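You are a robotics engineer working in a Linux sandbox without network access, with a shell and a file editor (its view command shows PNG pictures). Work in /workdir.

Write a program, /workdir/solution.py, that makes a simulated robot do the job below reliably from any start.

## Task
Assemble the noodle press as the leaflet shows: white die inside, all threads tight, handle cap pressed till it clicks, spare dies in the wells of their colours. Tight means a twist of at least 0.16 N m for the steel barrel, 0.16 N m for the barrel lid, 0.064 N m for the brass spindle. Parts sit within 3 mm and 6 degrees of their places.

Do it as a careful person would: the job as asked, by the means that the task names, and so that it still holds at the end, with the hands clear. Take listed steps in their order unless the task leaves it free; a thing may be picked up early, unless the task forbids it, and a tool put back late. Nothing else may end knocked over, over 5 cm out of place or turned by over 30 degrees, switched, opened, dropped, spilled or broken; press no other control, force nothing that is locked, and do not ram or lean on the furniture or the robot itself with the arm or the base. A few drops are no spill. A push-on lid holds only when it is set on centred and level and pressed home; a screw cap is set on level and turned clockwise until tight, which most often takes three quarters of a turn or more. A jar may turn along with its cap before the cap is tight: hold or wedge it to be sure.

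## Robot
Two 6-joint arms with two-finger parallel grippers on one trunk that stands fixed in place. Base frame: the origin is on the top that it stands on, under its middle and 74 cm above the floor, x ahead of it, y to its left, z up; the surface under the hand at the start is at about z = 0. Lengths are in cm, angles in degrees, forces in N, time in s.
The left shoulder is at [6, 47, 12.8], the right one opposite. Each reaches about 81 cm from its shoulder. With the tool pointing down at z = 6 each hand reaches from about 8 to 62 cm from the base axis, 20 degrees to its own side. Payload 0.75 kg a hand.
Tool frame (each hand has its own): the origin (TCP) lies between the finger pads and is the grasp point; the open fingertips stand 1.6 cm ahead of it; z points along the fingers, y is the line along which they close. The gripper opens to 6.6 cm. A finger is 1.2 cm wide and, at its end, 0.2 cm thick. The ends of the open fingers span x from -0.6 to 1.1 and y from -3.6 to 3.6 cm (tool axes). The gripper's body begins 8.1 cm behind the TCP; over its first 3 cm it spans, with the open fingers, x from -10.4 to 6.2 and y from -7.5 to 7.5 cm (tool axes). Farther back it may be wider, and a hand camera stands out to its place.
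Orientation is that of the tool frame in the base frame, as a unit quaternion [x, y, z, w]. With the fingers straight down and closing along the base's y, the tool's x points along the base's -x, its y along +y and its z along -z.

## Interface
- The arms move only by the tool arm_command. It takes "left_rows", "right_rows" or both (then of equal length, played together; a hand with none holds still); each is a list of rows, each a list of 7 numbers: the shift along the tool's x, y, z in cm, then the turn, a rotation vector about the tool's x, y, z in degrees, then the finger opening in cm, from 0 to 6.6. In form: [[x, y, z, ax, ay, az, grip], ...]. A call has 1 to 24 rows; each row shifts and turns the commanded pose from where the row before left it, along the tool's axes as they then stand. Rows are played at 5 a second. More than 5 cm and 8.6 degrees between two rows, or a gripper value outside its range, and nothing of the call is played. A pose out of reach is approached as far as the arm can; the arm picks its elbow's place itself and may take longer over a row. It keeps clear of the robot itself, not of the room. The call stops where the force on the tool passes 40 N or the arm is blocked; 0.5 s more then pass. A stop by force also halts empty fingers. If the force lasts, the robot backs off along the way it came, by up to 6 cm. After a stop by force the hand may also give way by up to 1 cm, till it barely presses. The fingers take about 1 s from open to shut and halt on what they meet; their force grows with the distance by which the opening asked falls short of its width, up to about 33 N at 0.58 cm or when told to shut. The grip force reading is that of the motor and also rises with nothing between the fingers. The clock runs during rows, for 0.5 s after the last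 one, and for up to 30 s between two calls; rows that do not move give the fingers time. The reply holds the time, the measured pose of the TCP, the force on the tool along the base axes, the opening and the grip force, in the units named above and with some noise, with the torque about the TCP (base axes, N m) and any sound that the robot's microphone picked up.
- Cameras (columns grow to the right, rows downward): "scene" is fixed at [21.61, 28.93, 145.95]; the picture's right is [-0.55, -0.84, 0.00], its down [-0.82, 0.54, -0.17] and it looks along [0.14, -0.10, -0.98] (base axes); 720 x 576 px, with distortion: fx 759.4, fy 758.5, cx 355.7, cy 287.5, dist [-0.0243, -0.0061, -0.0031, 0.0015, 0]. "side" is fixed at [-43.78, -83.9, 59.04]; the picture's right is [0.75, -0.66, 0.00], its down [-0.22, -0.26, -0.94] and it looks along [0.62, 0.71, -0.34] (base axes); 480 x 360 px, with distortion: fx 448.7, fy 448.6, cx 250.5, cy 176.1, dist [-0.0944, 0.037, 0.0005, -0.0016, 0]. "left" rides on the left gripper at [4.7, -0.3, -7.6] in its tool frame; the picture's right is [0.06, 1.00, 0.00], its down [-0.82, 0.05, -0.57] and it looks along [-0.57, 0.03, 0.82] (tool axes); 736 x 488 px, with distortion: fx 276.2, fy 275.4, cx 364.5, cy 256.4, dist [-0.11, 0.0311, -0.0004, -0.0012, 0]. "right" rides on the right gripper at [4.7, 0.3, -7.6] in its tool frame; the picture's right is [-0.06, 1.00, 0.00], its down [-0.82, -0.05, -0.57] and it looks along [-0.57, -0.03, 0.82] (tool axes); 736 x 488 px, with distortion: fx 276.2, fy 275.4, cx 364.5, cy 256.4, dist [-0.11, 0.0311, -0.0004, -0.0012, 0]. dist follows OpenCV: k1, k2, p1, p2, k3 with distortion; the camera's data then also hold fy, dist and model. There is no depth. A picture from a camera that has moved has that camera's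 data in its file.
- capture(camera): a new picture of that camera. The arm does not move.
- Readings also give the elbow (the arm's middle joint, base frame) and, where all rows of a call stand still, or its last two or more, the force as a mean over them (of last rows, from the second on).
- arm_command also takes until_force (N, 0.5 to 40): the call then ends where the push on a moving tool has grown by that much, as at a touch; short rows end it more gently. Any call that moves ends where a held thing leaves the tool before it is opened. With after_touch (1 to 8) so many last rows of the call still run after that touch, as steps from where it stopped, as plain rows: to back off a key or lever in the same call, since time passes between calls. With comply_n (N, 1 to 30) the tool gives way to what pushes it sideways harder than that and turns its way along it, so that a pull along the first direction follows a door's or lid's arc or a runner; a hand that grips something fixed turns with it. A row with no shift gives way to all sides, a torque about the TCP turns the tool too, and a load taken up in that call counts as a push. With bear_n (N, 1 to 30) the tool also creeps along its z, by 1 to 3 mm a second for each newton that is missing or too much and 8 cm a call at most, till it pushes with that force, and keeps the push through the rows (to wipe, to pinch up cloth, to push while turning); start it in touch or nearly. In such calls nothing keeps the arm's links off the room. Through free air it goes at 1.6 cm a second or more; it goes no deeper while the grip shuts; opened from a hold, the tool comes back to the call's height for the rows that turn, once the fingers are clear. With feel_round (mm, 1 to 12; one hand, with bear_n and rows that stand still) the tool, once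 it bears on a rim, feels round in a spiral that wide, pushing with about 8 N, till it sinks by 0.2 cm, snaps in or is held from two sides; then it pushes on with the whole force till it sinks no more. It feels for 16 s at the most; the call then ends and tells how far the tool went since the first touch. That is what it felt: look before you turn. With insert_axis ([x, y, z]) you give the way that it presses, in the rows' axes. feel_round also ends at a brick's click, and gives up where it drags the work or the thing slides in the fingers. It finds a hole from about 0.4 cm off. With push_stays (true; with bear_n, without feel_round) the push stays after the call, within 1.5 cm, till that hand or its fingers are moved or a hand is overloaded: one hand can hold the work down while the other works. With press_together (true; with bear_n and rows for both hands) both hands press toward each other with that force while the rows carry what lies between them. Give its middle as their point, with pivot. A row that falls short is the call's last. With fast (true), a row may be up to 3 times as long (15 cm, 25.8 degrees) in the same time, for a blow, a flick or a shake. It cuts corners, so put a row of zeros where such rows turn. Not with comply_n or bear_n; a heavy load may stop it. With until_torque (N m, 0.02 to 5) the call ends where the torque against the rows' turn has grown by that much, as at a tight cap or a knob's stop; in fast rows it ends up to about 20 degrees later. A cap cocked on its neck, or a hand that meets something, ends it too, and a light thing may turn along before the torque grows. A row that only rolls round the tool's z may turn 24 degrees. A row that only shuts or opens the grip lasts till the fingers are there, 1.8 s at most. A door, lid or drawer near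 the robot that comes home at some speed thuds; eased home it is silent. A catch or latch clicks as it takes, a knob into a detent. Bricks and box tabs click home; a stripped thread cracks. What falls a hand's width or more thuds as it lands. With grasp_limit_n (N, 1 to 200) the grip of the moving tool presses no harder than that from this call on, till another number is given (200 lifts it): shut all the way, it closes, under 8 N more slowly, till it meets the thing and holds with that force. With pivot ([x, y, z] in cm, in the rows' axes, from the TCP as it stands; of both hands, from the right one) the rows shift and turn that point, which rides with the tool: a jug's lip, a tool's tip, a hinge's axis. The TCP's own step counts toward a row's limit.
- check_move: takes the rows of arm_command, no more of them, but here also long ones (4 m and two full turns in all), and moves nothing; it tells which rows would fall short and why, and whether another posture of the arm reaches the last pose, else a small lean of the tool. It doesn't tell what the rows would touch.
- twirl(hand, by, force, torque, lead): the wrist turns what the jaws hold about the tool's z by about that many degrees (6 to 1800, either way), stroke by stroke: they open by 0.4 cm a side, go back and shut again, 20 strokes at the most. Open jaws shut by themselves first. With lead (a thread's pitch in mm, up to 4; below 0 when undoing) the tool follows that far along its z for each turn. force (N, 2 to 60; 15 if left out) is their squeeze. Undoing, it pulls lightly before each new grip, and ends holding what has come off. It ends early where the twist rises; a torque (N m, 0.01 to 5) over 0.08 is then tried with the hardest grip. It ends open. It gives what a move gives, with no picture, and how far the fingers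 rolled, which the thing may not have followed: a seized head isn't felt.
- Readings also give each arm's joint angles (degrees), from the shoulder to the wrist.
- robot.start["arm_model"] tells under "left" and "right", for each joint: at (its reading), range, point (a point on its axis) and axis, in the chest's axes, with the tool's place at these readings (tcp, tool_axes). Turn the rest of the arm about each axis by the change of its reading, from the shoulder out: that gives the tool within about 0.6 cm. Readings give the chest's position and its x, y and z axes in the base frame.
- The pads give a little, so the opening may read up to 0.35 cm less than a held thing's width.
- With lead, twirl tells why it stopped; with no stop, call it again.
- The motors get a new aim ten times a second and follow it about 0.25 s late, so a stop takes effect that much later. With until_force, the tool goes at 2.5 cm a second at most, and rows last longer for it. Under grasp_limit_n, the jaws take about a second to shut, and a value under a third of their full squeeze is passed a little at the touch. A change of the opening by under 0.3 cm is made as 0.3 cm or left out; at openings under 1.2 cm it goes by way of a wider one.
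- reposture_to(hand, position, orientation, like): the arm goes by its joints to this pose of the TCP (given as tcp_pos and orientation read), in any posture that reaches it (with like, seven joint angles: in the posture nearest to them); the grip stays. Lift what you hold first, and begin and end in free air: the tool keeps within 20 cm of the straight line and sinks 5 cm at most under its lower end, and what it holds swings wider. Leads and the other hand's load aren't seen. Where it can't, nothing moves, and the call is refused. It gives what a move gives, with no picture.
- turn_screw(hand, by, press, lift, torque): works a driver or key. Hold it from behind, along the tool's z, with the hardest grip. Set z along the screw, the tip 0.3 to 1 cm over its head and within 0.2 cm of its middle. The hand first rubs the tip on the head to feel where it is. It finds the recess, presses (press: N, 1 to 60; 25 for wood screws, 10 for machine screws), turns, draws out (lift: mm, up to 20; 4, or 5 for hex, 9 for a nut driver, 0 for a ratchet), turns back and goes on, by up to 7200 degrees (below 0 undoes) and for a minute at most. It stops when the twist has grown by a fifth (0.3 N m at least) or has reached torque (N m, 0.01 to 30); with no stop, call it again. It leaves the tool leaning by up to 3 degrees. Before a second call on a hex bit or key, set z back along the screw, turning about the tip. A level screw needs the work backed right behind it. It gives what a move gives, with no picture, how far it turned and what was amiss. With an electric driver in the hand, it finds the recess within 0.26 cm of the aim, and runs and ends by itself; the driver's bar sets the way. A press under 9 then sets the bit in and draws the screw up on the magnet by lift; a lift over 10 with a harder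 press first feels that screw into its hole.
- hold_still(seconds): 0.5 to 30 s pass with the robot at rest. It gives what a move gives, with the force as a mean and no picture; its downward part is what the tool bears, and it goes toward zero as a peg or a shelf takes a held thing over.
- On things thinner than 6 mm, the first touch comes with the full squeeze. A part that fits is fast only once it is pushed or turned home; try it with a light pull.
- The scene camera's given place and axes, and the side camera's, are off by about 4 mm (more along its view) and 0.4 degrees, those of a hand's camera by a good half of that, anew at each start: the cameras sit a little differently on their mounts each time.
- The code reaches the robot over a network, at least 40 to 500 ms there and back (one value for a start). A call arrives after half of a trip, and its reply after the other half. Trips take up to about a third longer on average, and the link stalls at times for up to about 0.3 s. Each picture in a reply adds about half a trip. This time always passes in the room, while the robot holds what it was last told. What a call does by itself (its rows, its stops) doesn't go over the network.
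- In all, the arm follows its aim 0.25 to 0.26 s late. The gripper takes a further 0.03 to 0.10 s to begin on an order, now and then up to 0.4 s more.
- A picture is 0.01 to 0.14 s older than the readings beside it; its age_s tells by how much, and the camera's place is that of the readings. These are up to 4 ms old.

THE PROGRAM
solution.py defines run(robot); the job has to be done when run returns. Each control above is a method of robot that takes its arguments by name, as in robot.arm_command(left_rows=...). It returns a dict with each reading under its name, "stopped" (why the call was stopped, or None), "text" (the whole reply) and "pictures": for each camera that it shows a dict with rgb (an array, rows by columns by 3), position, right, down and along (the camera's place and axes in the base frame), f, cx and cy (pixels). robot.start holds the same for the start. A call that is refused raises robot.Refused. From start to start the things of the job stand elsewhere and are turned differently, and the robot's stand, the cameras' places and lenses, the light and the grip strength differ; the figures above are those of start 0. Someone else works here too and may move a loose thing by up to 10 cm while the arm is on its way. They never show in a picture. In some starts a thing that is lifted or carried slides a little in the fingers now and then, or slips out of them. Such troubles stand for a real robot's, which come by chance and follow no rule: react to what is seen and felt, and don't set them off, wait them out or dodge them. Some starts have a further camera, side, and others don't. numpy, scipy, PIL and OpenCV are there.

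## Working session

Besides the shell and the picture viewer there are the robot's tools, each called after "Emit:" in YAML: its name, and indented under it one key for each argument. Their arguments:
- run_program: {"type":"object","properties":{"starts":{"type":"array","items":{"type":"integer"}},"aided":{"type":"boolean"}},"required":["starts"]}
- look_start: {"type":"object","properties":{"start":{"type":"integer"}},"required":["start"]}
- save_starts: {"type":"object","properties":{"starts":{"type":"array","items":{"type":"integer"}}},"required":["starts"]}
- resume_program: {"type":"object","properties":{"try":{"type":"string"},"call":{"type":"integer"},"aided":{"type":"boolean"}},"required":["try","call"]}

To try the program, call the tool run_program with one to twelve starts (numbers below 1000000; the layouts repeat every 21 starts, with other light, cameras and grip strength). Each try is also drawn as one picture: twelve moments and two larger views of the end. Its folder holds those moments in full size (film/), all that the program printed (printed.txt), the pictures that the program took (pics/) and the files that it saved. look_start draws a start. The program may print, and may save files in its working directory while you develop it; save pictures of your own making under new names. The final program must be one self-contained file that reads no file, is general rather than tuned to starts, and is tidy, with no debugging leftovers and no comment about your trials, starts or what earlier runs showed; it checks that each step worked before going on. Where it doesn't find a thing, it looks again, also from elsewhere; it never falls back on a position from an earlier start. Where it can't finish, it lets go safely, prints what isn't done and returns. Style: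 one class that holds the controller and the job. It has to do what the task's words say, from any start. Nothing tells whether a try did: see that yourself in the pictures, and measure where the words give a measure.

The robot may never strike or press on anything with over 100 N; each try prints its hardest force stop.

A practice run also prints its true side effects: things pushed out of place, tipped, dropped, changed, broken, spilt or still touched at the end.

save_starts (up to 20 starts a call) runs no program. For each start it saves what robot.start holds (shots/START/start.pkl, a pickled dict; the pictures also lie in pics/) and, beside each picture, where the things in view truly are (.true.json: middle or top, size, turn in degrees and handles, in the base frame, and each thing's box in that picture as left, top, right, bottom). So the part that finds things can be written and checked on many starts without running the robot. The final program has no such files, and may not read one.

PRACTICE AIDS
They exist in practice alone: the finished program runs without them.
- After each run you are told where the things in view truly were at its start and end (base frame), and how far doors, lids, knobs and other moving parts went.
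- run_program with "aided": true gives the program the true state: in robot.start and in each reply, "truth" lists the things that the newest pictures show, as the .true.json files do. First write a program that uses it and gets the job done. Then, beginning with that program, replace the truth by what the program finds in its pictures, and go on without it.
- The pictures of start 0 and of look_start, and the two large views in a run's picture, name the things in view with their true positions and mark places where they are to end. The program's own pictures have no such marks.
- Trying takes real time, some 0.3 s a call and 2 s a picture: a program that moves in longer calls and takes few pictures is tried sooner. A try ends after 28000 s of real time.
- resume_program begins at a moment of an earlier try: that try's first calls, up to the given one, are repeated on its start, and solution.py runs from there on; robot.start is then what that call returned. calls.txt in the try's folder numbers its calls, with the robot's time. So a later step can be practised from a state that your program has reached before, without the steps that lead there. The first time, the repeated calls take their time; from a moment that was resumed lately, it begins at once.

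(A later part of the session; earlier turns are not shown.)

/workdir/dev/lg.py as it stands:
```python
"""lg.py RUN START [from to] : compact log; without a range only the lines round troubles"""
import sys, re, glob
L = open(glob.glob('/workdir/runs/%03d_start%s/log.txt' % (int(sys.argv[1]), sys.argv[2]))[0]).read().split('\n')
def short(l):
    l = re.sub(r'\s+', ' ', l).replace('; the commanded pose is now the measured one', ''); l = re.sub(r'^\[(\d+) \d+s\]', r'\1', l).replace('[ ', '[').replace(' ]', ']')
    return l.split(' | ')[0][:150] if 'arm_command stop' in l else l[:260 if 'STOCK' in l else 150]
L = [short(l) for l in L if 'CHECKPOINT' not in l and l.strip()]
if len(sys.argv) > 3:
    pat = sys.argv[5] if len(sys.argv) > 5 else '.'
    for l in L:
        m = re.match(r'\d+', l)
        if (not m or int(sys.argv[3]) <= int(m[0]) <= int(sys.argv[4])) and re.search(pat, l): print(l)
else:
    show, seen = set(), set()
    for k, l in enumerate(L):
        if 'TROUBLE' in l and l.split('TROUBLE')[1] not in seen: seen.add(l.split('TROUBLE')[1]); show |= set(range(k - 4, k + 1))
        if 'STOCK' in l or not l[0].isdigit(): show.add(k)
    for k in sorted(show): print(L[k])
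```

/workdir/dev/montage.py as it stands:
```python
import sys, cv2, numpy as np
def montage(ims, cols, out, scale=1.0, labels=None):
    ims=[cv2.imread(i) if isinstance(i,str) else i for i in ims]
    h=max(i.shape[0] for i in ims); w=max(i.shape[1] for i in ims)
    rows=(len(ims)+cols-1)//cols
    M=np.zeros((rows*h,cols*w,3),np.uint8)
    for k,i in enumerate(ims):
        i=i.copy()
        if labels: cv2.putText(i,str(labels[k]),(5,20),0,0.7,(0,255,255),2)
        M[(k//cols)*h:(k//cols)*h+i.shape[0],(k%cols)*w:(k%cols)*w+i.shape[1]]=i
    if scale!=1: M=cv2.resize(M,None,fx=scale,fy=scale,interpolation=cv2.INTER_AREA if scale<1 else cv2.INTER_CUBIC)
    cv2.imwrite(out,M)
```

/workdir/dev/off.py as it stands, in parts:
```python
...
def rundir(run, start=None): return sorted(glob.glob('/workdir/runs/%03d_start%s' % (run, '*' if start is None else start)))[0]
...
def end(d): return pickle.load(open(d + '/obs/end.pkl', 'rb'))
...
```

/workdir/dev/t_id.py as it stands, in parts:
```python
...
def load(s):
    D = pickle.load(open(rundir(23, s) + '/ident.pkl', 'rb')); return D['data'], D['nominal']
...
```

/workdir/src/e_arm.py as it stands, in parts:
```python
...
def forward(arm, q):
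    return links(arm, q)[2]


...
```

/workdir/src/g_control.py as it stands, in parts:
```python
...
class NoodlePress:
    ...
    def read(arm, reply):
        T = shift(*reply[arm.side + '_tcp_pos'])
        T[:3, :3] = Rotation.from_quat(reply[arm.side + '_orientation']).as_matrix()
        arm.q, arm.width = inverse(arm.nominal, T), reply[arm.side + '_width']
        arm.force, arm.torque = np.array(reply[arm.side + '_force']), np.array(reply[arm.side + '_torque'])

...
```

Emit:
run_program:
  starts: [5,7,8,9,11,12,13,14,15,16]

```text
start 5: the program ran to its end; ended at 2414 s after 1120 calls; force stops 0; side effects: none; picture: runs/026_start5/film.png
truly, at the start (base frame, cm): noodle bowl middle [43.5, 23.3, 3.3], turned -90.0 degrees; steel pillar middle [35.0, 22.2, 4.7], turned -114.0 degrees; steel pillar middle [35.4, 43.3, 3.5], turned 24.0 degrees; press bridge middle [40.5, 35.8, 2.1], turned 0.0 degrees; white noodle die middle [16.9, 34.2, 1.7], turned 49.0 degrees; red noodle die middle [18.4, -12.2, 2.0], turned 36.0 degrees; green noodle die middle [27.5, -10.8, 2.0], turned 78.0 degrees; yellow noodle die middle [35.0, -10.8, 2.0], turned -175.0 degrees; orange piston middle [25.9, 26.3, 3.1], turned -177.0 degrees; cross handle middle [28.9, -21.3, 1.8], turned 86.0 degrees; steel barrel middle [13.7, 19.6, 2.9], turned -49.0 degrees; barrel lid middle [46.9, -15.5, 2.4], turned -146.0 degrees; brass spindle middle [47.2, -29.9, 2.5], turned 48.0 degrees; handle cap middle [39.8, -35.1, 0.8], turned 55.0 degrees; press foot middle [39.1, 3.8, 2.6], turned -90.0 degrees; pastry board middle [34.5, 3.8, 1.7], turned -90.0 degrees
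truly, at the end (base frame, cm): noodle bowl middle [42.2, 3.9, 4.7], turned 111.0 degrees; steel pillar middle [42.1, 11.4, 6.2], turned -14.0 degrees; steel pillar middle [42.0, -3.8, 6.2], turned -30.0 degrees; press bridge middle [42.0, 3.8, 9.3], turned 90.0 degrees; red noodle die middle [33.4, 10.4, 3.4], turned 166.0 degrees; green noodle die middle [33.5, 3.7, 3.6], turned -39.0 degrees; yellow noodle die middle [33.3, -2.8, 3.4], turned -108.0 degrees; orange piston middle [42.0, 3.7, 13.0], turned -57.0 degrees; cross handle middle [42.0, 3.8, 19.5], turned 127.0 degrees; steel barrel middle [42.0, 3.8, 12.4], turned 58.0 degrees; barrel lid middle [42.0, 3.8, 15.6], turned -96.0 degrees; brass spindle middle [42.0, 3.8, 17.9], turned -177.0 degrees; handle cap middle [42.0, 3.8, 20.9], turned -111.0 degrees; yellow t-shirt middle [31.6, -46.1, 1.2], its own corners (two of the hem, then the upper outer ends) [[19.1, -39.1, 0.2], [20.4, -38.7, 1.2], [29.2, -47.2, 1.6], [29.7, -48.8, 0.5]], the middle of its top edge [21.9, -53.3, 0.9], 25% lying open; noodle press leaflet middle [61.9, 33.8, 13.3], turned -90.0 degrees; pastry board middle [34.5, 3.8, 1.7], turned -90.0 degrees
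Trouble: the spindle is not where it was.
Trouble: the fingers do not get round the spindle.
Trouble: the yellow die does not sit in its place.
The press is assembled.
real 3612 robot 2414 calls 1120

start 7: the program ran to its end; ended at 2628 s after 1222 calls; force stops 0; side effects: none; picture: runs/026_start7/film.png
truly, at the start (base frame, cm): noodle bowl middle [43.0, 25.6, 3.3], turned -177.0 degrees; steel pillar middle [45.5, 43.4, 3.5], turned 84.0 degrees; steel pillar middle [29.7, 22.4, 4.7], turned -57.0 degrees; press bridge middle [40.5, 35.8, 2.1], turned 0.0 degrees; white noodle die middle [25.6, 35.2, 2.0], turned -74.0 degrees; red noodle die middle [36.7, -29.4, 2.0], turned -111.0 degrees; green noodle die middle [52.7, -17.8, 1.5], turned -109.0 degrees; yellow noodle die middle [28.3, -32.5, 2.0], turned -104.0 degrees; orange piston middle [16.2, 34.6, 2.6], turned -114.0 degrees; cross handle middle [46.9, -28.4, 1.8], turned -6.0 degrees; steel barrel middle [17.7, 18.0, 4.1], turned 98.0 degrees; barrel lid middle [32.5, -21.8, 2.4], turned 93.0 degrees; brass spindle middle [34.8, -14.3, 2.5], turned 88.0 degrees; handle cap middle [25.8, -25.2, 2.0], turned -87.0 degrees; press foot middle [39.1, 3.8, 2.6], turned -90.0 degrees; pastry board middle [34.5, 3.8, 1.7], turned -90.0 degrees
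truly, at the end (base frame, cm): noodle bowl middle [41.9, 3.9, 4.7], turned 126.0 degrees; steel pillar middle [42.0, -3.8, 6.2], turned -86.0 degrees; steel pillar middle [42.0, 11.4, 6.2], turned 14.0 degrees; press bridge middle [42.1, 3.9, 9.3], turned -90.0 degrees; white noodle die middle [42.1, 3.8, 10.3], turned 174.0 degrees; red noodle die middle [33.2, 10.5, 3.4], turned 171.0 degrees; green noodle die middle [33.3, 4.0, 3.4], turned -79.0 degrees; yellow noodle die middle [33.1, -2.7, 3.4], turned -109.0 degrees; orange piston middle [42.0, 3.8, 13.0], turned 19.0 degrees; cross handle middle [42.0, 4.0, 19.5], turned 70.0 degrees; steel barrel middle [42.1, 3.9, 12.4], turned -97.0 degrees; barrel lid middle [42.1, 3.9, 15.6], turned 89.0 degrees; handle cap middle [42.1, 3.9, 20.9], turned -101.0 degrees; yellow t-shirt middle [31.6, -46.1, 1.2], its own corners (two of the hem, then the upper outer ends) [[19.1, -39.1, 0.2], [20.4, -38.7, 1.2], [29.2, -47.2, 1.6], [29.7, -48.8, 0.5]], the middle of its top edge [21.9, -53.3, 0.9], 25% lying open; noodle press leaflet middle [61.9, 33.8, 13.3], turned -90.0 degrees; pastry board middle [34.5, 3.8, 1.7], turned -90.0 degrees
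Trouble: the left arm was stopped in row 5 (left hand): the held thing left the tool; the commanded pose is now the measured one.
Trouble: the left arm was stopped in row 12 (left hand): the held thing left the tool; the commanded pose is now the measured one.
Trouble: the fingers do not get round the lid.
Trouble: the spindle is not where it was.
Trouble: the spindle is not where it was.
Trouble: the red die does not sit in its place.
Trouble: the yellow die does not sit in its place.
The press is assembled.
real 3907 robot 2628 calls 1222

start 8: the program ran to its end; ended at 1848 s after 790 calls; force stops 0; side effects: none; picture: runs/026_start8/film.png
truly, at the start (base frame, cm): noodle bowl middle [43.5, 28.3, 3.3], turned -90.0 degrees; steel pillar middle [32.5, 23.0, 4.7], turned -2.0 degrees; steel pillar middle [35.3, 34.7, 4.7], turned 17.0 degrees; press bridge middle [41.1, 44.3, 2.1], turned -178.0 degrees; white noodle die middle [24.7, 44.5, 2.0], turned 13.0 degrees; red noodle die middle [51.0, -21.4, 2.0], turned 164.0 degrees; green noodle die middle [16.7, -6.6, 1.7], turned 73.0 degrees; yellow noodle die middle [26.1, 0.3, 2.0], turned 61.0 degrees; orange piston middle [20.1, 45.4, 3.1], turned 1.0 degrees; cross handle middle [45.8, -29.9, 0.6], turned 175.0 degrees; steel barrel middle [18.1, 30.4, 4.1], turned -90.0 degrees; barrel lid middle [42.0, -8.7, 2.4], turned -145.0 degrees; brass spindle middle [62.7, 5.9, 1.3], turned -9.0 degrees; handle cap middle [50.6, 2.6, 2.0], turned 145.0 degrees; press foot middle [39.1, 8.8, 2.6], turned -90.0 degrees; pastry board middle [34.5, 8.8, 1.7], turned -90.0 degrees
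truly, at the end (base frame, cm): noodle bowl middle [42.1, 8.8, 4.7], turned -132.0 degrees; steel pillar middle [42.2, 16.4, 6.2], turned 169.0 degrees; steel pillar middle [42.1, 1.2, 6.2], turned -79.0 degrees; press bridge middle [42.2, 8.8, 9.3], turned 90.0 degrees; white noodle die middle [42.2, 8.7, 10.3], turned 93.0 degrees; red noodle die middle [51.0, -21.4, 2.0], turned 164.0 degrees; green noodle die middle [16.3, -6.6, 1.5], turned 73.0 degrees; yellow noodle die middle [26.1, 0.3, 2.0], turned 61.0 degrees; cross handle middle [45.8, -29.9, 0.6], turned 175.0 degrees; steel barrel middle [42.2, 8.8, 12.4], turned -35.0 degrees; barrel lid middle [42.2, 8.8, 15.6], turned -84.0 degrees; brass spindle middle [42.2, 8.8, 17.9], turned -45.0 degrees; handle cap middle [32.6, -7.1, 2.0], turned 111.0 degrees; yellow t-shirt middle [31.6, -41.2, 1.2], its own corners (two of the hem, then the upper outer ends) [[19.1, -34.1, 0.2], [20.4, -33.8, 1.2], [29.2, -42.2, 1.6], [29.7, -43.8, 0.5]], the middle of its top edge [21.8, -48.3, 0.9], 25% lying open; noodle press leaflet middle [61.9, 38.8, 13.3], turned -90.0 degrees; pastry board middle [34.5, 8.8, 1.7], turned -90.0 degrees
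Trouble: there is no way to grasp the handle.
Trouble: there is no way to grasp the handle.
Trouble: there is no way to grasp the handle.
Trouble: there is no way to grasp the handle.
Trouble: there is no way to grasp the handle.
Trouble: there is no way to grasp the handle.
Trouble: there is no way to grasp the handle.
Giving up: there is no way to grasp the handle.
Not done: handle, cap, red die, green die, yellow die.
real 2557 robot 1848 calls 790

start 9: the program ran to its end; ended at 1799 s after 817 calls; force stops 0; side effects: none; picture: runs/026_start9/film.png
truly, at the start (base frame, cm): noodle bowl middle [40.6, 27.3, 3.3], turned 174.0 degrees; steel pillar middle [31.5, 24.8, 4.7], turned -90.0 degrees; steel pillar middle [48.5, 40.6, 4.7], turned -15.0 degrees; press bridge middle [36.7, 44.1, 2.1], turned 52.0 degrees; white noodle die middle [16.8, 36.2, 1.7], turned 122.0 degrees; red noodle die middle [23.0, 10.3, 2.0], turned -58.0 degrees; green noodle die middle [30.6, -15.8, 2.0], turned 24.0 degrees; yellow noodle die middle [49.8, -7.0, 2.0], turned -173.0 degrees; orange piston middle [25.9, 31.3, 3.1], turned -89.0 degrees; cross handle middle [26.3, -23.0, 1.8], turned -167.0 degrees; steel barrel middle [19.5, 23.0, 4.1], turned 172.0 degrees; barrel lid middle [22.5, 2.7, 2.4], turned 83.0 degrees; brass spindle middle [34.5, -5.2, 2.5], turned -7.0 degrees; handle cap middle [36.6, -24.0, 2.0], turned -180.0 degrees; pastry board middle [34.5, 8.8, 1.7], turned -90.0 degrees; press foot middle [39.1, 8.8, 2.6], turned -90.0 degrees
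truly, at the end (base frame, cm): noodle bowl middle [42.2, 9.0, 4.7], turned -144.0 degrees; steel pillar middle [42.2, 16.4, 6.2], turned -78.0 degrees; steel pillar middle [42.1, 1.2, 6.2], turned -80.0 degrees; press bridge middle [42.1, 8.8, 9.3], turned 90.0 degrees; white noodle die middle [42.1, 8.8, 10.3], turned 0.0 degrees; red noodle die middle [33.4, 15.5, 3.4], turned -153.0 degrees; green noodle die middle [33.4, 8.9, 3.4], turned -169.0 degrees; yellow noodle die middle [33.4, 2.3, 3.4], turned 96.0 degrees; orange piston middle [42.2, 8.7, 13.0], turned 121.0 degrees; cross handle middle [42.1, 8.9, 19.5], turned -79.0 degrees; steel barrel middle [42.1, 8.8, 12.4], turned 162.0 degrees; barrel lid middle [42.1, 8.8, 15.6], turned 104.0 degrees; brass spindle middle [42.1, 8.8, 17.9], turned -137.0 degrees; handle cap middle [42.1, 8.8, 20.9], turned -24.0 degrees; yellow t-shirt middle [31.6, -41.2, 1.2], its own corners (two of the hem, then the upper outer ends) [[19.1, -34.1, 0.2], [20.4, -33.8, 1.2], [29.2, -42.2, 1.6], [29.7, -43.8, 0.5]], the middle of its top edge [21.8, -48.3, 0.9], 25% lying open; noodle press leaflet middle [61.9, 38.8, 13.3], turned -90.0 degrees
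Trouble: the right arm does not reach so far.
The press is assembled.
real 2673 robot 1799 calls 817

start 11: the program ran to its end; ended at 3075 s after 1326 calls; force stops 0; side effects: none; picture: runs/026_start11/film.png
truly, at the start (base frame, cm): noodle bowl middle [43.5, 28.3, 3.3], turned -90.0 degrees; steel pillar middle [49.4, 37.7, 4.7], turned 163.0 degrees; steel pillar middle [35.5, 25.6, 4.7], turned -175.0 degrees; press bridge middle [38.2, 47.6, 1.7], turned -19.0 degrees; white noodle die middle [18.9, 38.7, 2.0], turned -63.0 degrees; red noodle die middle [52.9, 1.9, 1.5], turned -52.0 degrees; green noodle die middle [28.6, -23.0, 2.0], turned -8.0 degrees; yellow noodle die middle [23.6, -3.9, 2.0], turned -70.0 degrees; orange piston middle [26.6, 30.8, 3.1], turned 171.0 degrees; cross handle middle [36.1, -17.8, 1.8], turned 115.0 degrees; steel barrel middle [16.2, 23.0, 3.8], turned 126.0 degrees; barrel lid middle [52.8, -9.1, 2.0], turned -50.0 degrees; brass spindle middle [51.2, -20.0, 2.5], turned 107.0 degrees; handle cap middle [23.6, -10.0, 2.0], turned 69.0 degrees; press foot middle [39.1, 8.8, 2.6], turned -90.0 degrees; pastry board middle [34.5, 8.8, 1.7], turned -90.0 degrees
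truly, at the end (base frame, cm): noodle bowl middle [42.0, 8.6, 4.7], turned -123.0 degrees; steel pillar middle [42.0, 1.1, 6.2], turned -20.0 degrees; steel pillar middle [42.1, 16.3, 6.2], turned 27.0 degrees; press bridge middle [42.0, 8.7, 9.3], turned 90.0 degrees; white noodle die middle [42.1, 8.6, 10.3], turned 156.0 degrees; red noodle die middle [33.3, 15.2, 3.4], turned 20.0 degrees; green noodle die middle [33.2, 8.6, 3.4], turned 166.0 degrees; yellow noodle die middle [23.3, -4.0, 2.0], turned -70.0 degrees; orange piston middle [42.1, 8.6, 13.0], turned 41.0 degrees; cross handle middle [42.1, 8.7, 19.5], turned -104.0 degrees; steel barrel middle [42.0, 8.7, 12.4], turned -5.0 degrees; barrel lid middle [42.0, 8.7, 15.6], turned -101.0 degrees; brass spindle middle [42.0, 8.7, 17.9], turned 76.0 degrees; handle cap middle [42.0, 8.7, 20.9], turned 75.0 degrees; yellow t-shirt middle [31.6, -41.1, 1.2], its own corners (two of the hem, then the upper outer ends) [[19.1, -34.1, 0.2], [20.4, -33.7, 1.2], [29.2, -42.2, 1.6], [29.7, -43.8, 0.5]], the middle of its top edge [21.9, -48.3, 0.9], 25% lying open; noodle press leaflet middle [61.9, 38.8, 13.3], turned -90.0 degrees
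Trouble: the fingers do not get round the lid.
Trouble: the fingers do not get round the spindle.
Trouble: the red die is not where it was.
Trouble: the yellow die is not to be found.
Trouble: the yellow die is not to be found.
Trouble: the yellow die is not to be found.
Giving up: the yellow die is not to be found.
Not done: yellow die.
real 3861 robot 3075 calls 1326

start 12: the program ran to its end; ended at 1858 s after 848 calls; force stops 0; side effects: none; picture: runs/026_start12/film.png
truly, at the start (base frame, cm): noodle bowl middle [43.5, 28.3, 3.3], turned -90.0 degrees; steel pillar middle [39.8, 49.6, 0.9], turned 177.0 degrees; steel pillar middle [31.5, 33.5, 4.7], turned -118.0 degrees; press bridge middle [40.5, 40.8, 2.1], turned 0.0 degrees; white noodle die middle [15.5, 30.0, 1.4], turned 90.0 degrees; red noodle die middle [23.5, 1.9, 2.0], turned -4.0 degrees; green noodle die middle [29.2, -21.4, 2.0], turned -15.0 degrees; yellow noodle die middle [31.0, -28.9, 1.7], turned 82.0 degrees; orange piston middle [16.2, 36.6, 2.6], turned 52.0 degrees; cross handle middle [44.3, -27.3, 1.8], turned 40.0 degrees; steel barrel middle [24.6, 34.0, 4.1], turned 2.0 degrees; barrel lid middle [50.3, -11.1, 2.4], turned -113.0 degrees; brass spindle middle [20.1, -5.0, 2.5], turned -18.0 degrees; handle cap middle [36.2, -5.3, 2.0], turned 171.0 degrees; press foot middle [39.1, 8.8, 2.6], turned -90.0 degrees; pastry board middle [34.5, 8.8, 1.7], turned -90.0 degrees
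truly, at the end (base frame, cm): noodle bowl middle [42.2, 8.8, 4.7], turned 85.0 degrees; steel pillar middle [42.1, 16.4, 6.2], turned 127.0 degrees; steel pillar middle [42.0, 1.2, 6.2], turned -10.0 degrees; press bridge middle [42.1, 8.8, 9.3], turned 90.0 degrees; white noodle die middle [42.1, 8.7, 10.3], turned -82.0 degrees; red noodle die middle [33.4, 15.3, 3.4], turned 87.0 degrees; green noodle die middle [33.3, 8.7, 3.4], turned 132.0 degrees; yellow noodle die middle [33.3, 2.1, 3.4], turned 155.0 degrees; orange piston middle [42.2, 8.8, 13.0], turned -85.0 degrees; cross handle middle [42.1, 8.8, 19.5], turned 64.0 degrees; steel barrel middle [42.1, 8.8, 12.4], turned 43.0 degrees; barrel lid middle [42.1, 8.8, 15.6], turned -157.0 degrees; brass spindle middle [42.1, 8.8, 17.9], turned -176.0 degrees; handle cap middle [42.1, 8.8, 20.9], turned -173.0 degrees; yellow t-shirt middle [31.6, -41.1, 1.2], its own corners (two of the hem, then the upper outer ends) [[19.1, -34.1, 0.2], [20.4, -33.7, 1.2], [29.2, -42.2, 1.6], [29.7, -43.8, 0.5]], the middle of its top edge [21.9, -48.3, 0.9], 25% lying open; noodle press leaflet middle [61.9, 38.8, 13.3], turned -90.0 degrees
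The press is assembled.
real 2835 robot 1858 calls 848

start 13: the program ran to its end; ended at 1850 s after 839 calls; force stops 0; side effects: none; picture: runs/026_start13/film.png
truly, at the start (base frame, cm): noodle bowl middle [43.5, 28.3, 3.3], turned -90.0 degrees; steel pillar middle [31.5, 24.8, 4.7], turned -90.0 degrees; steel pillar middle [43.7, 48.5, 3.5], turned -135.0 degrees; press bridge middle [36.6, 40.3, 2.1], turned -9.0 degrees; white noodle die middle [21.0, 45.7, 2.0], turned -157.0 degrees; red noodle die middle [45.6, -22.6, 2.0], turned 158.0 degrees; green noodle die middle [22.4, 8.4, 2.0], turned -106.0 degrees; yellow noodle die middle [28.9, -23.5, 2.0], turned -15.0 degrees; orange piston middle [15.1, 30.1, 2.4], turned 72.0 degrees; cross handle middle [32.8, -15.5, 1.8], turned -33.0 degrees; steel barrel middle [16.0, 21.5, 3.7], turned 144.0 degrees; barrel lid middle [48.9, -7.6, 2.4], turned -16.0 degrees; brass spindle middle [34.0, -5.2, 2.5], turned -38.0 degrees; handle cap middle [25.9, 2.9, 2.0], turned -159.0 degrees; pastry board middle [34.5, 8.8, 1.7], turned -90.0 degrees; press foot middle [39.1, 8.8, 2.6], turned -90.0 degrees
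truly, at the end (base frame, cm): noodle bowl middle [42.2, 8.9, 4.7], turned 124.0 degrees; steel pillar middle [42.2, 16.3, 6.2], turned 154.0 degrees; steel pillar middle [42.1, 1.1, 6.2], turned 8.0 degrees; press bridge middle [42.2, 8.7, 9.3], turned 90.0 degrees; white noodle die middle [42.2, 8.8, 10.3], turned -6.0 degrees; red noodle die middle [33.3, 15.3, 3.4], turned -82.0 degrees; green noodle die middle [33.4, 8.7, 3.4], turned -13.0 degrees; yellow noodle die middle [33.4, 2.1, 3.4], turned -126.0 degrees; orange piston middle [42.2, 8.8, 13.0], turned 9.0 degrees; cross handle middle [42.3, 8.8, 19.5], turned -103.0 degrees; steel barrel middle [42.2, 8.7, 12.4], turned -166.0 degrees; barrel lid middle [42.2, 8.7, 15.6], turned -73.0 degrees; brass spindle middle [42.2, 8.7, 17.9], turned -161.0 degrees; handle cap middle [42.2, 8.7, 20.9], turned 79.0 degrees; yellow t-shirt middle [31.6, -41.2, 1.2], its own corners (two of the hem, then the upper outer ends) [[19.1, -34.1, 0.2], [20.4, -33.8, 1.2], [29.2, -42.2, 1.6], [29.7, -43.8, 0.5]], the middle of its top edge [21.8, -48.3, 0.9], 25% lying open; noodle press leaflet middle [61.9, 38.8, 13.3], turned -90.0 degrees
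Trouble: the piston is not where it was.
Trouble: the left arm was stopped in row 3 (left hand): the held thing left the tool; the commanded pose is now the measured one.
The press is assembled.
real 2766 robot 1850 calls 839

start 14: the program ran to its end; ended at 1869 s after 852 calls; force stops 0; side effects: none; picture: runs/026_start14/film.png
truly, at the start (base frame, cm): noodle bowl middle [39.8, 29.2, 3.3], turned -179.0 degrees; steel pillar middle [27.1, 49.7, 3.5], turned -165.0 degrees; steel pillar middle [29.5, 41.6, 4.7], turned 160.0 degrees; press bridge middle [39.7, 45.6, 2.1], turned 97.0 degrees; white noodle die middle [21.5, 29.1, 2.0], turned -64.0 degrees; red noodle die middle [44.4, -21.7, 2.0], turned -150.0 degrees; green noodle die middle [16.7, -8.7, 1.7], turned 94.0 degrees; yellow noodle die middle [23.8, 8.0, 2.0], turned 35.0 degrees; orange piston middle [14.8, 21.4, 1.9], turned -153.0 degrees; cross handle middle [31.8, -18.4, 1.8], turned 157.0 degrees; steel barrel middle [21.7, 43.6, 4.1], turned 66.0 degrees; barrel lid middle [52.7, -11.8, 2.0], turned 68.0 degrees; brass spindle middle [26.4, -7.6, 2.5], turned -10.0 degrees; handle cap middle [24.3, 1.6, 2.0], turned 163.0 degrees; press foot middle [39.1, 8.8, 2.6], turned -90.0 degrees; pastry board middle [34.5, 8.8, 1.7], turned -90.0 degrees
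truly, at the end (base frame, cm): noodle bowl middle [42.0, 8.8, 4.7], turned 87.0 degrees; steel pillar middle [42.0, 1.2, 6.2], turned -30.0 degrees; steel pillar middle [42.1, 16.4, 6.2], turned -13.0 degrees; press bridge middle [42.1, 8.8, 9.3], turned 89.0 degrees; white noodle die middle [42.0, 8.8, 10.3], turned -134.0 degrees; red noodle die middle [33.2, 15.3, 3.4], turned -99.0 degrees; green noodle die middle [33.2, 8.7, 3.4], turned -86.0 degrees; yellow noodle die middle [33.1, 2.2, 3.4], turned -45.0 degrees; orange piston middle [42.0, 8.8, 13.0], turned -70.0 degrees; cross handle middle [42.0, 8.7, 19.5], turned 78.0 degrees; steel barrel middle [42.1, 8.8, 12.4], turned -81.0 degrees; barrel lid middle [42.1, 8.8, 15.6], turned 143.0 degrees; brass spindle middle [42.1, 8.8, 17.9], turned 137.0 degrees; handle cap middle [42.1, 8.8, 20.9], turned -65.0 degrees; yellow t-shirt middle [31.6, -41.1, 1.2], its own corners (two of the hem, then the upper outer ends) [[19.1, -34.1, 0.2], [20.4, -33.7, 1.2], [29.2, -42.2, 1.6], [29.7, -43.8, 0.5]], the middle of its top edge [21.9, -48.3, 0.9], 25% lying open; noodle press leaflet middle [61.9, 38.8, 13.3], turned -90.0 degrees
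Trouble: the fingers do not get round the lid.
Trouble: the lid is not where it was.
Trouble: the red die does not sit in its place.
The press is assembled.
real 2718 robot 1869 calls 852

start 15: the program ran to its end; ended at 1944 s after 892 calls; force stops 0; side effects: none; picture: runs/026_start15/film.png
truly, at the start (base frame, cm): noodle bowl middle [43.5, 28.3, 3.3], turned -90.0 degrees; steel pillar middle [35.4, 23.9, 4.7], turned -127.0 degrees; steel pillar middle [35.5, 34.1, 4.7], turned -139.0 degrees; press bridge middle [38.6, 46.7, 2.0], turned -86.0 degrees; white noodle die middle [27.2, 33.5, 2.0], turned -80.0 degrees; red noodle die middle [30.8, -28.9, 1.7], turned -177.0 degrees; green noodle die middle [21.3, -8.8, 2.0], turned 85.0 degrees; yellow noodle die middle [27.8, -15.4, 2.0], turned 117.0 degrees; orange piston middle [29.2, 47.9, 1.9], turned 80.0 degrees; cross handle middle [44.3, -27.1, 1.8], turned 16.0 degrees; steel barrel middle [14.4, 23.3, 3.5], turned -75.0 degrees; barrel lid middle [52.3, -10.3, 2.1], turned -79.0 degrees; brass spindle middle [50.1, -19.1, 2.5], turned 116.0 degrees; handle cap middle [41.9, -18.6, 2.0], turned 42.0 degrees; press foot middle [39.1, 8.8, 2.6], turned -90.0 degrees; pastry board middle [34.5, 8.8, 1.7], turned -90.0 degrees
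truly, at the end (base frame, cm): noodle bowl middle [42.2, 8.7, 4.7], turned 72.0 degrees; steel pillar middle [42.2, 16.2, 6.2], turned 101.0 degrees; steel pillar middle [42.1, 1.1, 6.2], turned -34.0 degrees; press bridge middle [42.2, 8.6, 9.3], turned -91.0 degrees; white noodle die middle [42.1, 8.6, 10.3], turned -175.0 degrees; red noodle die middle [33.3, 15.3, 3.4], turned -35.0 degrees; green noodle die middle [33.4, 8.7, 3.4], turned -162.0 degrees; yellow noodle die middle [33.2, 2.0, 3.4], turned -3.0 degrees; orange piston middle [42.0, 8.6, 13.0], turned 61.0 degrees; cross handle middle [42.2, 8.6, 19.5], turned -77.0 degrees; steel barrel middle [42.2, 8.6, 12.4], turned -29.0 degrees; barrel lid middle [42.2, 8.6, 15.6], turned -119.0 degrees; brass spindle middle [42.2, 8.6, 17.9], turned 104.0 degrees; handle cap middle [42.2, 8.6, 20.9], turned 171.0 degrees; yellow t-shirt middle [31.6, -41.1, 1.2], its own corners (two of the hem, then the upper outer ends) [[19.1, -34.1, 0.2], [20.4, -33.7, 1.2], [29.2, -42.2, 1.6], [29.7, -43.8, 0.5]], the middle of its top edge [21.9, -48.3, 0.9], 25% lying open; noodle press leaflet middle [62.2, 38.8, 13.3], turned -90.0 degrees
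Trouble: the spindle is not where it was.
The press is assembled.
real 2895 robot 1944 calls 892

start 16: the program ran to its end; ended at 1095 s after 494 calls; force stops 1, the hardest at 47 N; side effects: none; picture: runs/026_start16/film.png
truly, at the start (base frame, cm): noodle bowl middle [43.5, 28.3, 3.3], turned -90.0 degrees; steel pillar middle [30.0, 48.2, 3.5], turned 161.0 degrees; steel pillar middle [34.8, 25.1, 4.7], turned 177.0 degrees; press bridge middle [43.5, 44.8, 2.1], turned 114.0 degrees; white noodle die middle [19.0, 43.7, 2.0], turned -104.0 degrees; red noodle die middle [24.4, 9.2, 2.0], turned -156.0 degrees; green noodle die middle [52.1, -7.5, 1.8], turned 96.0 degrees; yellow noodle die middle [20.0, -10.1, 2.0], turned -126.0 degrees; orange piston middle [22.5, 29.2, 3.1], turned 75.0 degrees; cross handle middle [44.1, -22.9, 1.8], turned 152.0 degrees; steel barrel middle [16.1, 22.3, 3.8], turned -2.0 degrees; barrel lid middle [27.3, -25.7, 2.4], turned -42.0 degrees; brass spindle middle [30.4, -16.0, 2.5], turned 116.0 degrees; handle cap middle [41.1, -3.8, 2.0], turned -64.0 degrees; press foot middle [39.1, 8.8, 2.6], turned -90.0 degrees; pastry board middle [34.5, 8.8, 1.7], turned -90.0 degrees
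truly, at the end (base frame, cm): noodle bowl middle [41.9, 8.9, 4.7], turned 130.0 degrees; steel pillar middle [42.0, 1.2, 6.2], turned -172.0 degrees; steel pillar middle [42.1, 16.4, 6.2], turned 158.0 degrees; press bridge middle [42.1, 8.8, 9.3], turned 90.0 degrees; white noodle die middle [18.8, 45.2, 2.0], turned -99.0 degrees; red noodle die middle [24.4, 9.2, 2.0], turned -156.0 degrees; green noodle die middle [52.1, -7.5, 1.7], turned 96.0 degrees; yellow noodle die middle [20.0, -10.1, 2.0], turned -126.0 degrees; orange piston middle [22.5, 29.2, 3.1], turned 75.0 degrees; cross handle middle [44.1, -22.9, 1.8], turned 152.0 degrees; steel barrel middle [16.0, 22.2, 3.7], turned 1.0 degrees; barrel lid middle [27.3, -25.7, 2.4], turned -42.0 degrees; brass spindle middle [30.4, -15.8, 2.5], turned 93.0 degrees; handle cap middle [41.1, -3.8, 2.0], turned -64.0 degrees; yellow t-shirt middle [31.6, -41.1, 1.2], its own corners (two of the hem, then the upper outer ends) [[19.1, -34.1, 0.2], [20.4, -33.7, 1.2], [29.2, -42.2, 1.6], [29.7, -43.8, 0.5]], the middle of its top edge [21.9, -48.3, 0.9], 25% lying open; noodle press leaflet middle [61.9, 38.8, 13.3], turned -90.0 degrees
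Trouble: the fingers do not get round the white die.
Trouble: the fingers did not close on the white die.
Trouble: the fingers do not get round the white die.
Trouble: the fingers do not get round the white die.
Trouble: the fingers do not get round the white die.
Trouble: the fingers do not get round the white die.
Trouble: the fingers do not get round the white die.
Trouble: the left arm was stopped in row 11 (left hand): the force on the tool passed its limit at 47 N (the readings are from after the stop); the commanded pose is now the measured one.
Trouble: the fingers do not get round the white die.
Giving up: the fingers do not get round the white die.
Not done: white die, barrel, piston, lid, spindle, handle, cap, red die, green die, yellow die.
real 1049 robot 1095 calls 494
```

```bash
cd /workdir; python3 dev/lg.py 26 16 0 9999 'grip|TROUBLE|MOUNT|take|find|relay|direct|stop' | awk '/MOUNT white/{f=1} f' | cut -c1-130 | head -24; cat > dev/mv.py <<'E'
"""mv.py RUN START from to: moves with their misses"""
exec(open("/workdir/dev/off.py").read())
e=end(rundir(int(sys.argv[1]),sys.argv[2])); A={a.side:a for a in e['arms']}
for m in e['moves']:
    if int(sys.argv[3])<=m['call']<=int(sys.argv[4]):
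        arm=A[m['side']]; T=forward(arm,m['q']+arm.offset); G=forward(arm,m['goal']+arm.offset)
        print(m['call'],m['side'][0],T[:3,3].round(1),(T-G)[:3,3],'q',m['q'].round(0),'dq',(m['q']-m['goal']).round(1),'F',m['force'].round(0))
E
```

```text
207 MOUNT white die
207 direct white die 0.33
209 take white die left lean 17.35 0.88 118 [0.05 0.03 0.17 -0.13 -0.46 0.03]
218 TROUBLE the fingers do not get round the white die
228 find white die 4 0.85 (array([19.94, 43.78, 1.94]), np.float64(2.910586561072786))
228 MOUNT white die
228 direct white die 0.47
230 take white die left lean 16.00 0.89 109 [0. 0.01 0.11 0.17 -0.03 -0.02]
240 grip white die -4.20 [0.02 -0.13 -0.51 0.34 0.97 -0.29]
240 TROUBLE the fingers did not close on the white die
251 find white die 4 0.86 (array([19.67, 45.11, 2.28]), np.float64(23.995088155223783))
251 MOUNT white die
251 direct white die 0.53
254 take white die left lean 13.19 0.63 102 [0.08 0.18 -0.05 -3.02 1.55 3.94]
263 TROUBLE the fingers do not get round the white die
275 find white die 5 0.86 (array([19.72, 45.24, 1.96]), np.float64(1.76649653281493))
275 MOUNT white die
275 direct white die 0.52
278 take white die left lean 14.64 0.88 94 [0.01 -0.02 0.1 1.96 -0.52 0.06]
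287 TROUBLE the fingers do not get round the white die
299 find white die 5 0.87 (array([19.75, 45.17, 2.04]), np.float64(4.5256830983948895))
299 MOUNT white die
299 direct white die 0.39
302 take white die left lean 13.31 0.88 59 [-0.01 0. 0.01 -0.15 -0.03 -0.01]
```

```bash
cd /workdir && python3 dev/mv.py 26 16 196 244; python3 dev/mv.py 26 16 252 264;  grep -E "stop" runs/026_start16/log.txt | cut -c1-150
```

```text
196 l [43.2  8.8 12.3] [ 0.09 -0.06 -0.08] q [-46.  50.  40.   0.  93. -44.] dq [-0.   0.3 -0.4  0.2  0.  -0.2] F [ 1. -1. -2.]
197 l [43.2  8.9 12. ] [ 0.09 -0.03 -0.15] q [-46.  50.  41.   0.  93. -44.] dq [-0.   0.2 -0.1  0.2 -0.1 -0.2] F [-1.  0. -1.]
198 l [43.2  8.9 11.7] [ 0.09 -0.02 -0.1 ] q [-46.  50.  41.   0.  92. -43.] dq [-0.   0.2 -0.2  0.2 -0.   0.2] F [-0.  0. -3.]
199 l [43.2  8.8 11.6] [ 0.1  -0.08  0.06] q [-46.  50.  41.   0.  92. -44.] dq [-0.1  0.2 -0.5  0.2  0.1 -0.1] F [ 4. -3. -0.]
200 l [43.2  8.9 11.4] [ 0.1  -0.04  0.15] q [-46.  50.  42.   0.  91. -44.] dq [-0.   0.1 -0.5  0.2  0.2 -0.1] F [ 3. -4.  0.]
201 l [43.2  8.9 11.2] [ 0.06 -0.    0.28] q [-46.  50.  43.  -0.  91. -44.] dq [ 0.  -0.2 -0.3  0.1  0.2 -0.1] F [ 4. -4.  7.]
202 l [43.3  8.9 11.2] [ 0.13 -0.03  0.55] q [-46.  50.  43.  -0.  90. -44.] dq [ 0.  -0.3 -0.5  0.1  0.2 -0. ] F [0. 1. 1.]
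204 l [43.3  8.9 11.2] [ 0.04 -0.   -0.05] q [-46.  50.  43.   0.  90. -43.] dq [-0.   0.1 -0.1  0.1 -0.   0.1] F [ 2. -3.  2.]
206 l [43.3  8.9 15.7] [ 0.03  0.03 -0.  ] q [-46.  50.  33.   0.  99. -44.] dq [-0.   0.  -0.   0.2  0.  -0. ] F [ 2. -2.  1.]
208 l [21.6 42.3  8.4] [ 0.14  0.01 -0.1 ] q [-24.  -7. 129.   6.  78.  26.] dq [ 0.2  0.2 -0.   0.  -0.4  0.2] F [ 2. -1. -0.]
210 l [21.1 42.8  6.2] [ 0.23 -0.14  0.4 ] q [-23.  -6. 133.   7.  72.  25.] dq [ 0.  -0.2 -0.9 -0.2  0.9  0.1] F [ 1. -1.  2.]
211 l [21.  42.8  6.2] [ 0.21 -0.1   0.36] q [-23.  -6. 133.   7.  72.  26.] dq [ 0.1 -0.2 -0.7 -0.1  0.8  0.2] F [-0.  0.  2.]
212 l [21.  42.8  6.1] [ 0.21 -0.1  -0.02] q [-23.  -6. 133.   7.  72.  25.] dq [ 0.1  0.5 -0.4 -0.1 -0.1 -0. ] F [-0. -1.  2.]
213 l [21.1 42.8  6. ] [ 0.22 -0.13 -0.16] q [-23.  -5. 133.   7.  72.  25.] dq [ 0.2  0.9 -0.4 -0.2 -0.4 -0.1] F [-1. -0.  1.]
214 l [21.1 42.8  5.8] [ 0.23 -0.12 -0.14] q [-23.  -5. 133.   7.  72.  25.] dq [-0.   0.9 -0.4 -0.  -0.3 -0.3] F [-2.  0.  1.]
215 l [21.  42.9  5.7] [ 0.19 -0.04 -0.13] q [-23.  -5. 133.   7.  71.  25.] dq [ 0.2  0.8 -0.3 -0.1 -0.2 -0. ] F [-0.  1.  0.]
216 l [21.1 42.8  5.6] [ 0.22 -0.1  -0.12] q [-23.  -5. 133.   7.  71.  25.] dq [ 0.1  0.6 -0.3 -0.1 -0.4 -0.1] F [0. 1. 1.]
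217 l [21.1 42.8  5.1] [ 0.67 -0.51  1.25] q [-23.  -4. 133.   7.  70.  25.] dq [-0.5 -0.2 -2.9 -0.5  3.5 -0.2] F [ 1. -0.  2.]
218 l [20.9 43.   5. ] [ 0.46 -0.37  1.13] q [-23.  -3. 133.   7.  70.  25.] dq [-0.3  0.5 -2.9 -0.5  4.  -0. ] F [-2.  0.  0.]
219 l [22.1 42.   8.7] [ 0.51 -0.36  0.88] q [-24.  -4. 126.   6.  81.  25.] dq [ 0.   1.9 -3.1 -0.5  3.5 -0.1] F [ 1.  0. -1.]
220 l [19.6 36.1 13.2] [ 0.72 -0.37  0.86] q [-36.  -5. 118.  -2.  92.  -4.] dq [ 0.7  2.5 -3.4 -0.3  3.1  0.3] F [ 1. -0. -0.]
222 l [15.8 33.8 13.3] [ 0.84 -0.43  0.95] q [-64.  -9. 121.   9.  91.  27.] dq [ 1.9  2.1 -3.3  0.1  2.6  2.3] F [ 2. -2.  1.]
224 l [22.6 38.5 13.5] [ 0.64 -0.34  0.85] q [-21.  -5. 116.  -6.  92. 163.] dq [-0.2  1.9 -3.1 -0.1  2.7 -0.8] F [ 0. -0. -0.]
227 l [21.3 42.4 13.2] [ 0.67 -0.33  0.82] q [  3. -17. 127. -16.  86. -52.] dq [-1.3  2.  -2.8 -0.1  1.9 -2.4] F [ 1. -1. -0.]
229 l [22.4 43.   9.4] [ 0.5  -0.34  0.86] q [-14.  -6. 126.   0.  81. -10.] dq [-0.4  1.3 -2.7 -0.3  2.8 -0.4] F [ 0. -0. -1.]
231 l [21.5 43.3  6.6] [ 0.39 -0.22  0.86] q [-14.  -5. 130.   1.  75. -10.] dq [-0.4  0.7 -2.3 -0.1  3.  -0.4] F [-0.  1. -0.]
232 l [21.5 43.4  6.6] [ 0.39 -0.19  0.85] q [-14.  -5. 131.   1.  74. -10.] dq [-0.4  0.6 -2.3 -0.   2.9 -0.3] F [ 0. -0. -0.]
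233 l [21.4 43.4  6.5] [ 0.33 -0.18  0.74] q [-14.  -5. 131.   1.  74. -10.] dq [-0.3  0.5 -1.9 -0.1  2.5 -0.3] F [-0.  0. -1.]
234 l [21.4 43.4  6.5] [ 0.33 -0.14  0.72] q [-14.  -5. 131.   1.  74. -10.] dq [-0.3  0.5 -1.9  0.   2.5 -0.4] F [ 2. -0. -1.]
235 l [21.4 43.4  6.5] [ 0.29 -0.13  0.73] q [-14.  -5. 131.   1.  74. -10.] dq [-0.2  0.2 -1.7 -0.   2.3 -0.4] F [1. 0. 0.]
236 l [21.4 43.4  6.5] [ 0.27 -0.14  0.68] q [-14.  -5. 131.   1.  74. -10.] dq [-0.3  0.2 -1.6 -0.   2.2 -0.4] F [ 1. -1.  0.]
237 l [21.3 43.4  6.4] [ 0.25 -0.13  0.66] q [-14.  -5. 131.   1.  74. -10.] dq [-0.2  0.2 -1.6 -0.   2.1 -0.4] F [ 1.  0. -0.]
238 l [20.7 43.6  4.3] [ 0.13 -0.1   0.47] q [-14.  -3. 134.   1.  68. -10.] dq [-0.4  0.3 -1.3  0.1  2.  -0.3] F [ 1.  0. -1.]
239 l [20.7 43.5  4.3] [ 0.11 -0.14  0.48] q [-13.  -3. 134.   1.  68. -10.] dq [-0.   0.2 -1.2 -0.4  1.9 -0.2] F [-0. -1.  0.]
242 l [21.6 43.3  7.6] [ 0.05 -0.11  0.4 ] q [-14.  -5. 129.   1.  77. -10.] dq [-0.2  0.5 -1.1 -0.1  1.7 -0.1] F [-0. -1. -2.]
243 l [19.1 36.3 12.8] [ 0.24 -0.14  0.42] q [-37.  -7. 120.  -2.  91.  -4.] dq [ 0.3  1.  -1.5 -0.1  1.5  0. ] F [-0. -0.  0.]
253 l [20.4 43.3  9.3] [ 0.14 -0.13  0.37] q [-25. -16. 132.   9.  78.  97.] dq [-0.1  0.4 -1.  -0.2  1.1 -0.1] F [ 1. -0.  0.]
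255 l [20.3 43.4  9.1] [ 0.17 -1.04  3.08] q [-24. -15. 133.   8.  77.  98.] dq [-6.4 -2.5 -4.7  1.7  8.3 -3.4] F [-0.  0.  2.]
256 l [20.  43.3  9.1] [-0.19 -1.09  3.08] q [-25. -15. 133.   8.  78.  98.] dq [-7.  -2.6 -4.6  1.6  9.  -3.6] F [-0. -2.  1.]
257 l [19.6 43.2  9. ] [-0.51 -1.2   2.96] q [-25. -15. 133.   8.  79.  97.] dq [-7.5 -2.  -4.6  1.3  9.7 -3.8] F [-0.  1.  0.]
258 l [19.5 43.2  9. ] [-0.63 -1.24  2.98] q [-25. -15. 133.   7.  79.  98.] dq [-7.6 -1.9 -4.6  1.1 10.  -3.6] F [ 0. -1.  0.]
259 l [19.5 43.2  9. ] [-0.68 -1.25  3.02] q [-26. -15. 133.   7.  79.  97.] dq [-7.8 -1.9 -4.6  1.1 10.2 -3.9] F [ 0.  1. -2.]
260 l [19.4 43.1  9. ] [-0.79 -1.26  3.  ] q [-26. -15. 133.   7.  80.  98.] dq [-7.9 -1.8 -4.6  1.  10.4 -3.5] F [-1. -0. -1.]
261 l [19.3 43.   9. ] [-0.89 -1.38  3.02] q [-26. -14. 133.   7.  80.  97.] dq [-8.3 -1.7 -4.7  0.9 10.7 -4.1] F [-1. -0.  0.]
262 l [18.6 42.6  9.1] [-1.2  -2.09  4.98] q [-29. -14. 133.   7.  81.  96.] dq [-11.9  -3.4  -7.6   0.6  17.5  -5.3] F [ 1. -1.  2.]
263 l [18.3 42.7  8.8] [-1.58 -1.95  4.76] q [-29. -13. 133.   7.  82.  96.] dq [-11.7  -2.7  -7.3   0.2  17.9  -5.1] F [ 1. -2.  2.]
264 l [17.9 39.5 16.5] [-1.09 -2.49  4.8 ] q [-40. -12. 118.   6. 102.  92.] dq [-10.5   2.   -9.5  -0.4  14.1  -3.9] F [-2.  1.  2.]
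[396 875s] arm_command stopped in row 11 (left hand): the force on the tool passed its limit at 47 N (the readings are from after the stop); the comma
[396 875s] TROUBLE the left arm was stopped in row 11 (left hand): the force on the tool passed its limit at 47 N (the readings are from after the sto
[397 877s] arm_command None | stops so far: 1, the hardest at 47 N 
[398 883s] arm_command None | stops so far: 1, the hardest at 47 N 
[399 888s] arm_command None | stops so far: 1, the hardest at 47 N 
[401 890s] arm_command None | stops so far: 1, the hardest at 47 N 
[403 896s] arm_command None | stops so far: 1, the hardest at 47 N 
[404 898s] arm_command None | stops so far: 1, the hardest at 47 N 
[406 901s] arm_command None | stops so far: 1, the hardest at 47 N 
[408 907s] arm_command None | stops so far: 1, the hardest at 47 N 
[409 908s] arm_command None | stops so far: 1, the hardest at 47 N 
[411 913s] arm_command None | stops so far: 1, the hardest at 47 N 
[413 917s] arm_command None | stops so far: 1, the hardest at 47 N 
[415 922s] arm_command None | stops so far: 1, the hardest at 47 N 
[416 926s] arm_command None | stops so far: 1, the hardest at 47 N 
[418 930s] arm_command None | stops so far: 1, the hardest at 47 N 
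[420 935s] arm_command None | stops so far: 1, the hardest at 47 N 
[421 937s] arm_command None | stops so far: 1, the hardest at 47 N 
[423 941s] arm_command None | stops so far: 1, the hardest at 47 N 
[425 944s] arm_command None | stops so far: 1, the hardest at 47 N 
[427 950s] arm_command None | stops so far: 1, the hardest at 47 N 
[429 954s] arm_command None | stops so far: 1, the hardest at 47 N 
[431 956s] arm_command None | stops so far: 1, the hardest at 47 N 
[433 960s] arm_command None | stops so far: 1, the hardest at 47 N 
[435 964s] arm_command None | stops so far: 1, the hardest at 47 N 
[437 967s] arm_command None | stops so far: 1, the hardest at 47 N 
[439 972s] arm_command None | stops so far: 1, the hardest at 47 N 
[441 978s] arm_command None | stops so far: 1, the hardest at 47 N 
[442 979s] arm_command None | stops so far: 1, the hardest at 47 N 
[444 983s] arm_command None | stops so far: 1, the hardest at 47 N 
[446 988s] arm_command None | stops so far: 1, the hardest at 47 N 
[448 992s] arm_command None | stops so far: 1, the hardest at 47 N 
[450 998s] arm_command None | stops so far: 1, the hardest at 47 N 
[451 1000s] arm_command None | stops so far: 1, the hardest at 47 N 
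[453 1005s] arm_command None | stops so far: 1, the hardest at 47 N 
[454 1010s] arm_command None | stops so far: 1, the hardest at 47 N 
[456 1013s] arm_command None | stops so far: 1, the hardest at 47 N 
[458 1017s] arm_command None | stops so far: 1, the hardest at 47 N 
[460 1022s] arm_command None | stops so far: 1, the hardest at 47 N 
[462 1025s] arm_command None | stops so far: 1, the hardest at 47 N 
[464 1030s] arm_command None | stops so far: 1, the hardest at 47 N 
[466 1034s] arm_command None | stops so far: 1, the hardest at 47 N 
[468 1037s] arm_command None | stops so far: 1, the hardest at 47 N 
[470 1041s] arm_command None | stops so far: 1, the hardest at 47 N 
[472 1044s] arm_command None | stops so far: 1, the hardest at 47 N 
[474 1047s] arm_command None | stops so far: 1, the hardest at 47 N 
[476 1052s] arm_command None | stops so far: 1, the hardest at 47 N 
[477 1058s] arm_command None | stops so far: 1, the hardest at 47 N 
[478 1059s] arm_command None | stops so far: 1, the hardest at 47 N 
[480 1074s] arm_command None | stops so far: 1, the hardest at 47 N 
[481 1076s] arm_command None | stops so far: 1, the hardest at 47 N 
[482 1079s] arm_command None | stops so far: 1, the hardest at 47 N 
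[484 1080s] arm_command None | stops so far: 1, the hardest at 47 N 
[485 1082s] arm_command None | stops so far: 1, the hardest at 47 N 
[486 1083s] arm_command None | stops so far: 1, the hardest at 47 N 
[487 1084s] arm_command None | stops so far: 1, the hardest at 47 N 
[488 1085s] arm_command None | stops so far: 1, the hardest at 47 N 
[489 1086s] arm_command None | stops so far: 1, the hardest at 47 N 
[490 1087s] arm_command None | stops so far: 1, the hardest at 47 N 
[491 1088s] arm_command None | stops so far: 1, the hardest at 47 N 
[492 1089s] arm_command None | stops so far: 1, the hardest at 47 N 
[493 1092s] arm_command None | stops so far: 1, the hardest at 47 N 
[494 1095s] arm_command None | stops so far: 1, the hardest at 47 N 
```

```bash
cd /workdir && python3 - <<'E'
exec(open("/workdir/dev/off.py").read())
s=pickle.load(open('/workdir/shots/0/start.pkl','rb')); print(s['arm_model']['left']['range'])
Q=[];G=[]
for D in glob.glob('/workdir/runs/02[256]_start*'):
    try: e=end(D)
    except Exception: continue
    for m in e['moves']: Q.append(m['q']); G.append(m['goal'])
Q=np.array(Q);G=np.array(G); print(len(Q)); print(Q.min(0),Q.max(0)); print(G.min(0),G.max(0))
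k=G[:,2]>131; print(k.sum(), np.percentile(Q[k,2],[10,50,90,100]))
big=np.abs(Q-G).max(1)>1.5; print(big.sum(), (np.abs(Q-G).max(1)>1.0).sum(), (np.abs(Q-G).max(1)>2).sum())
E
```

```text
[[-175.0, 175.0], [-104.0, 70.0], [0.0, 0.0], [2.0, 178.0], [-175.0, 175.0], [-105.0, 126.0], [-175.0, 175.0]]
13532
[-125.03  -35.3     0.    -56.53   17.46 -174.74] [122.81  72.07 142.9   67.39 125.56 168.11]
[-124.44  -36.2     0.06  -57.22   17.32 -175.33] [122.01  72.23 142.41  67.19 119.02 168.25]
266 [125.13 133.97 138.32 142.9 ]
752 1636 500
```

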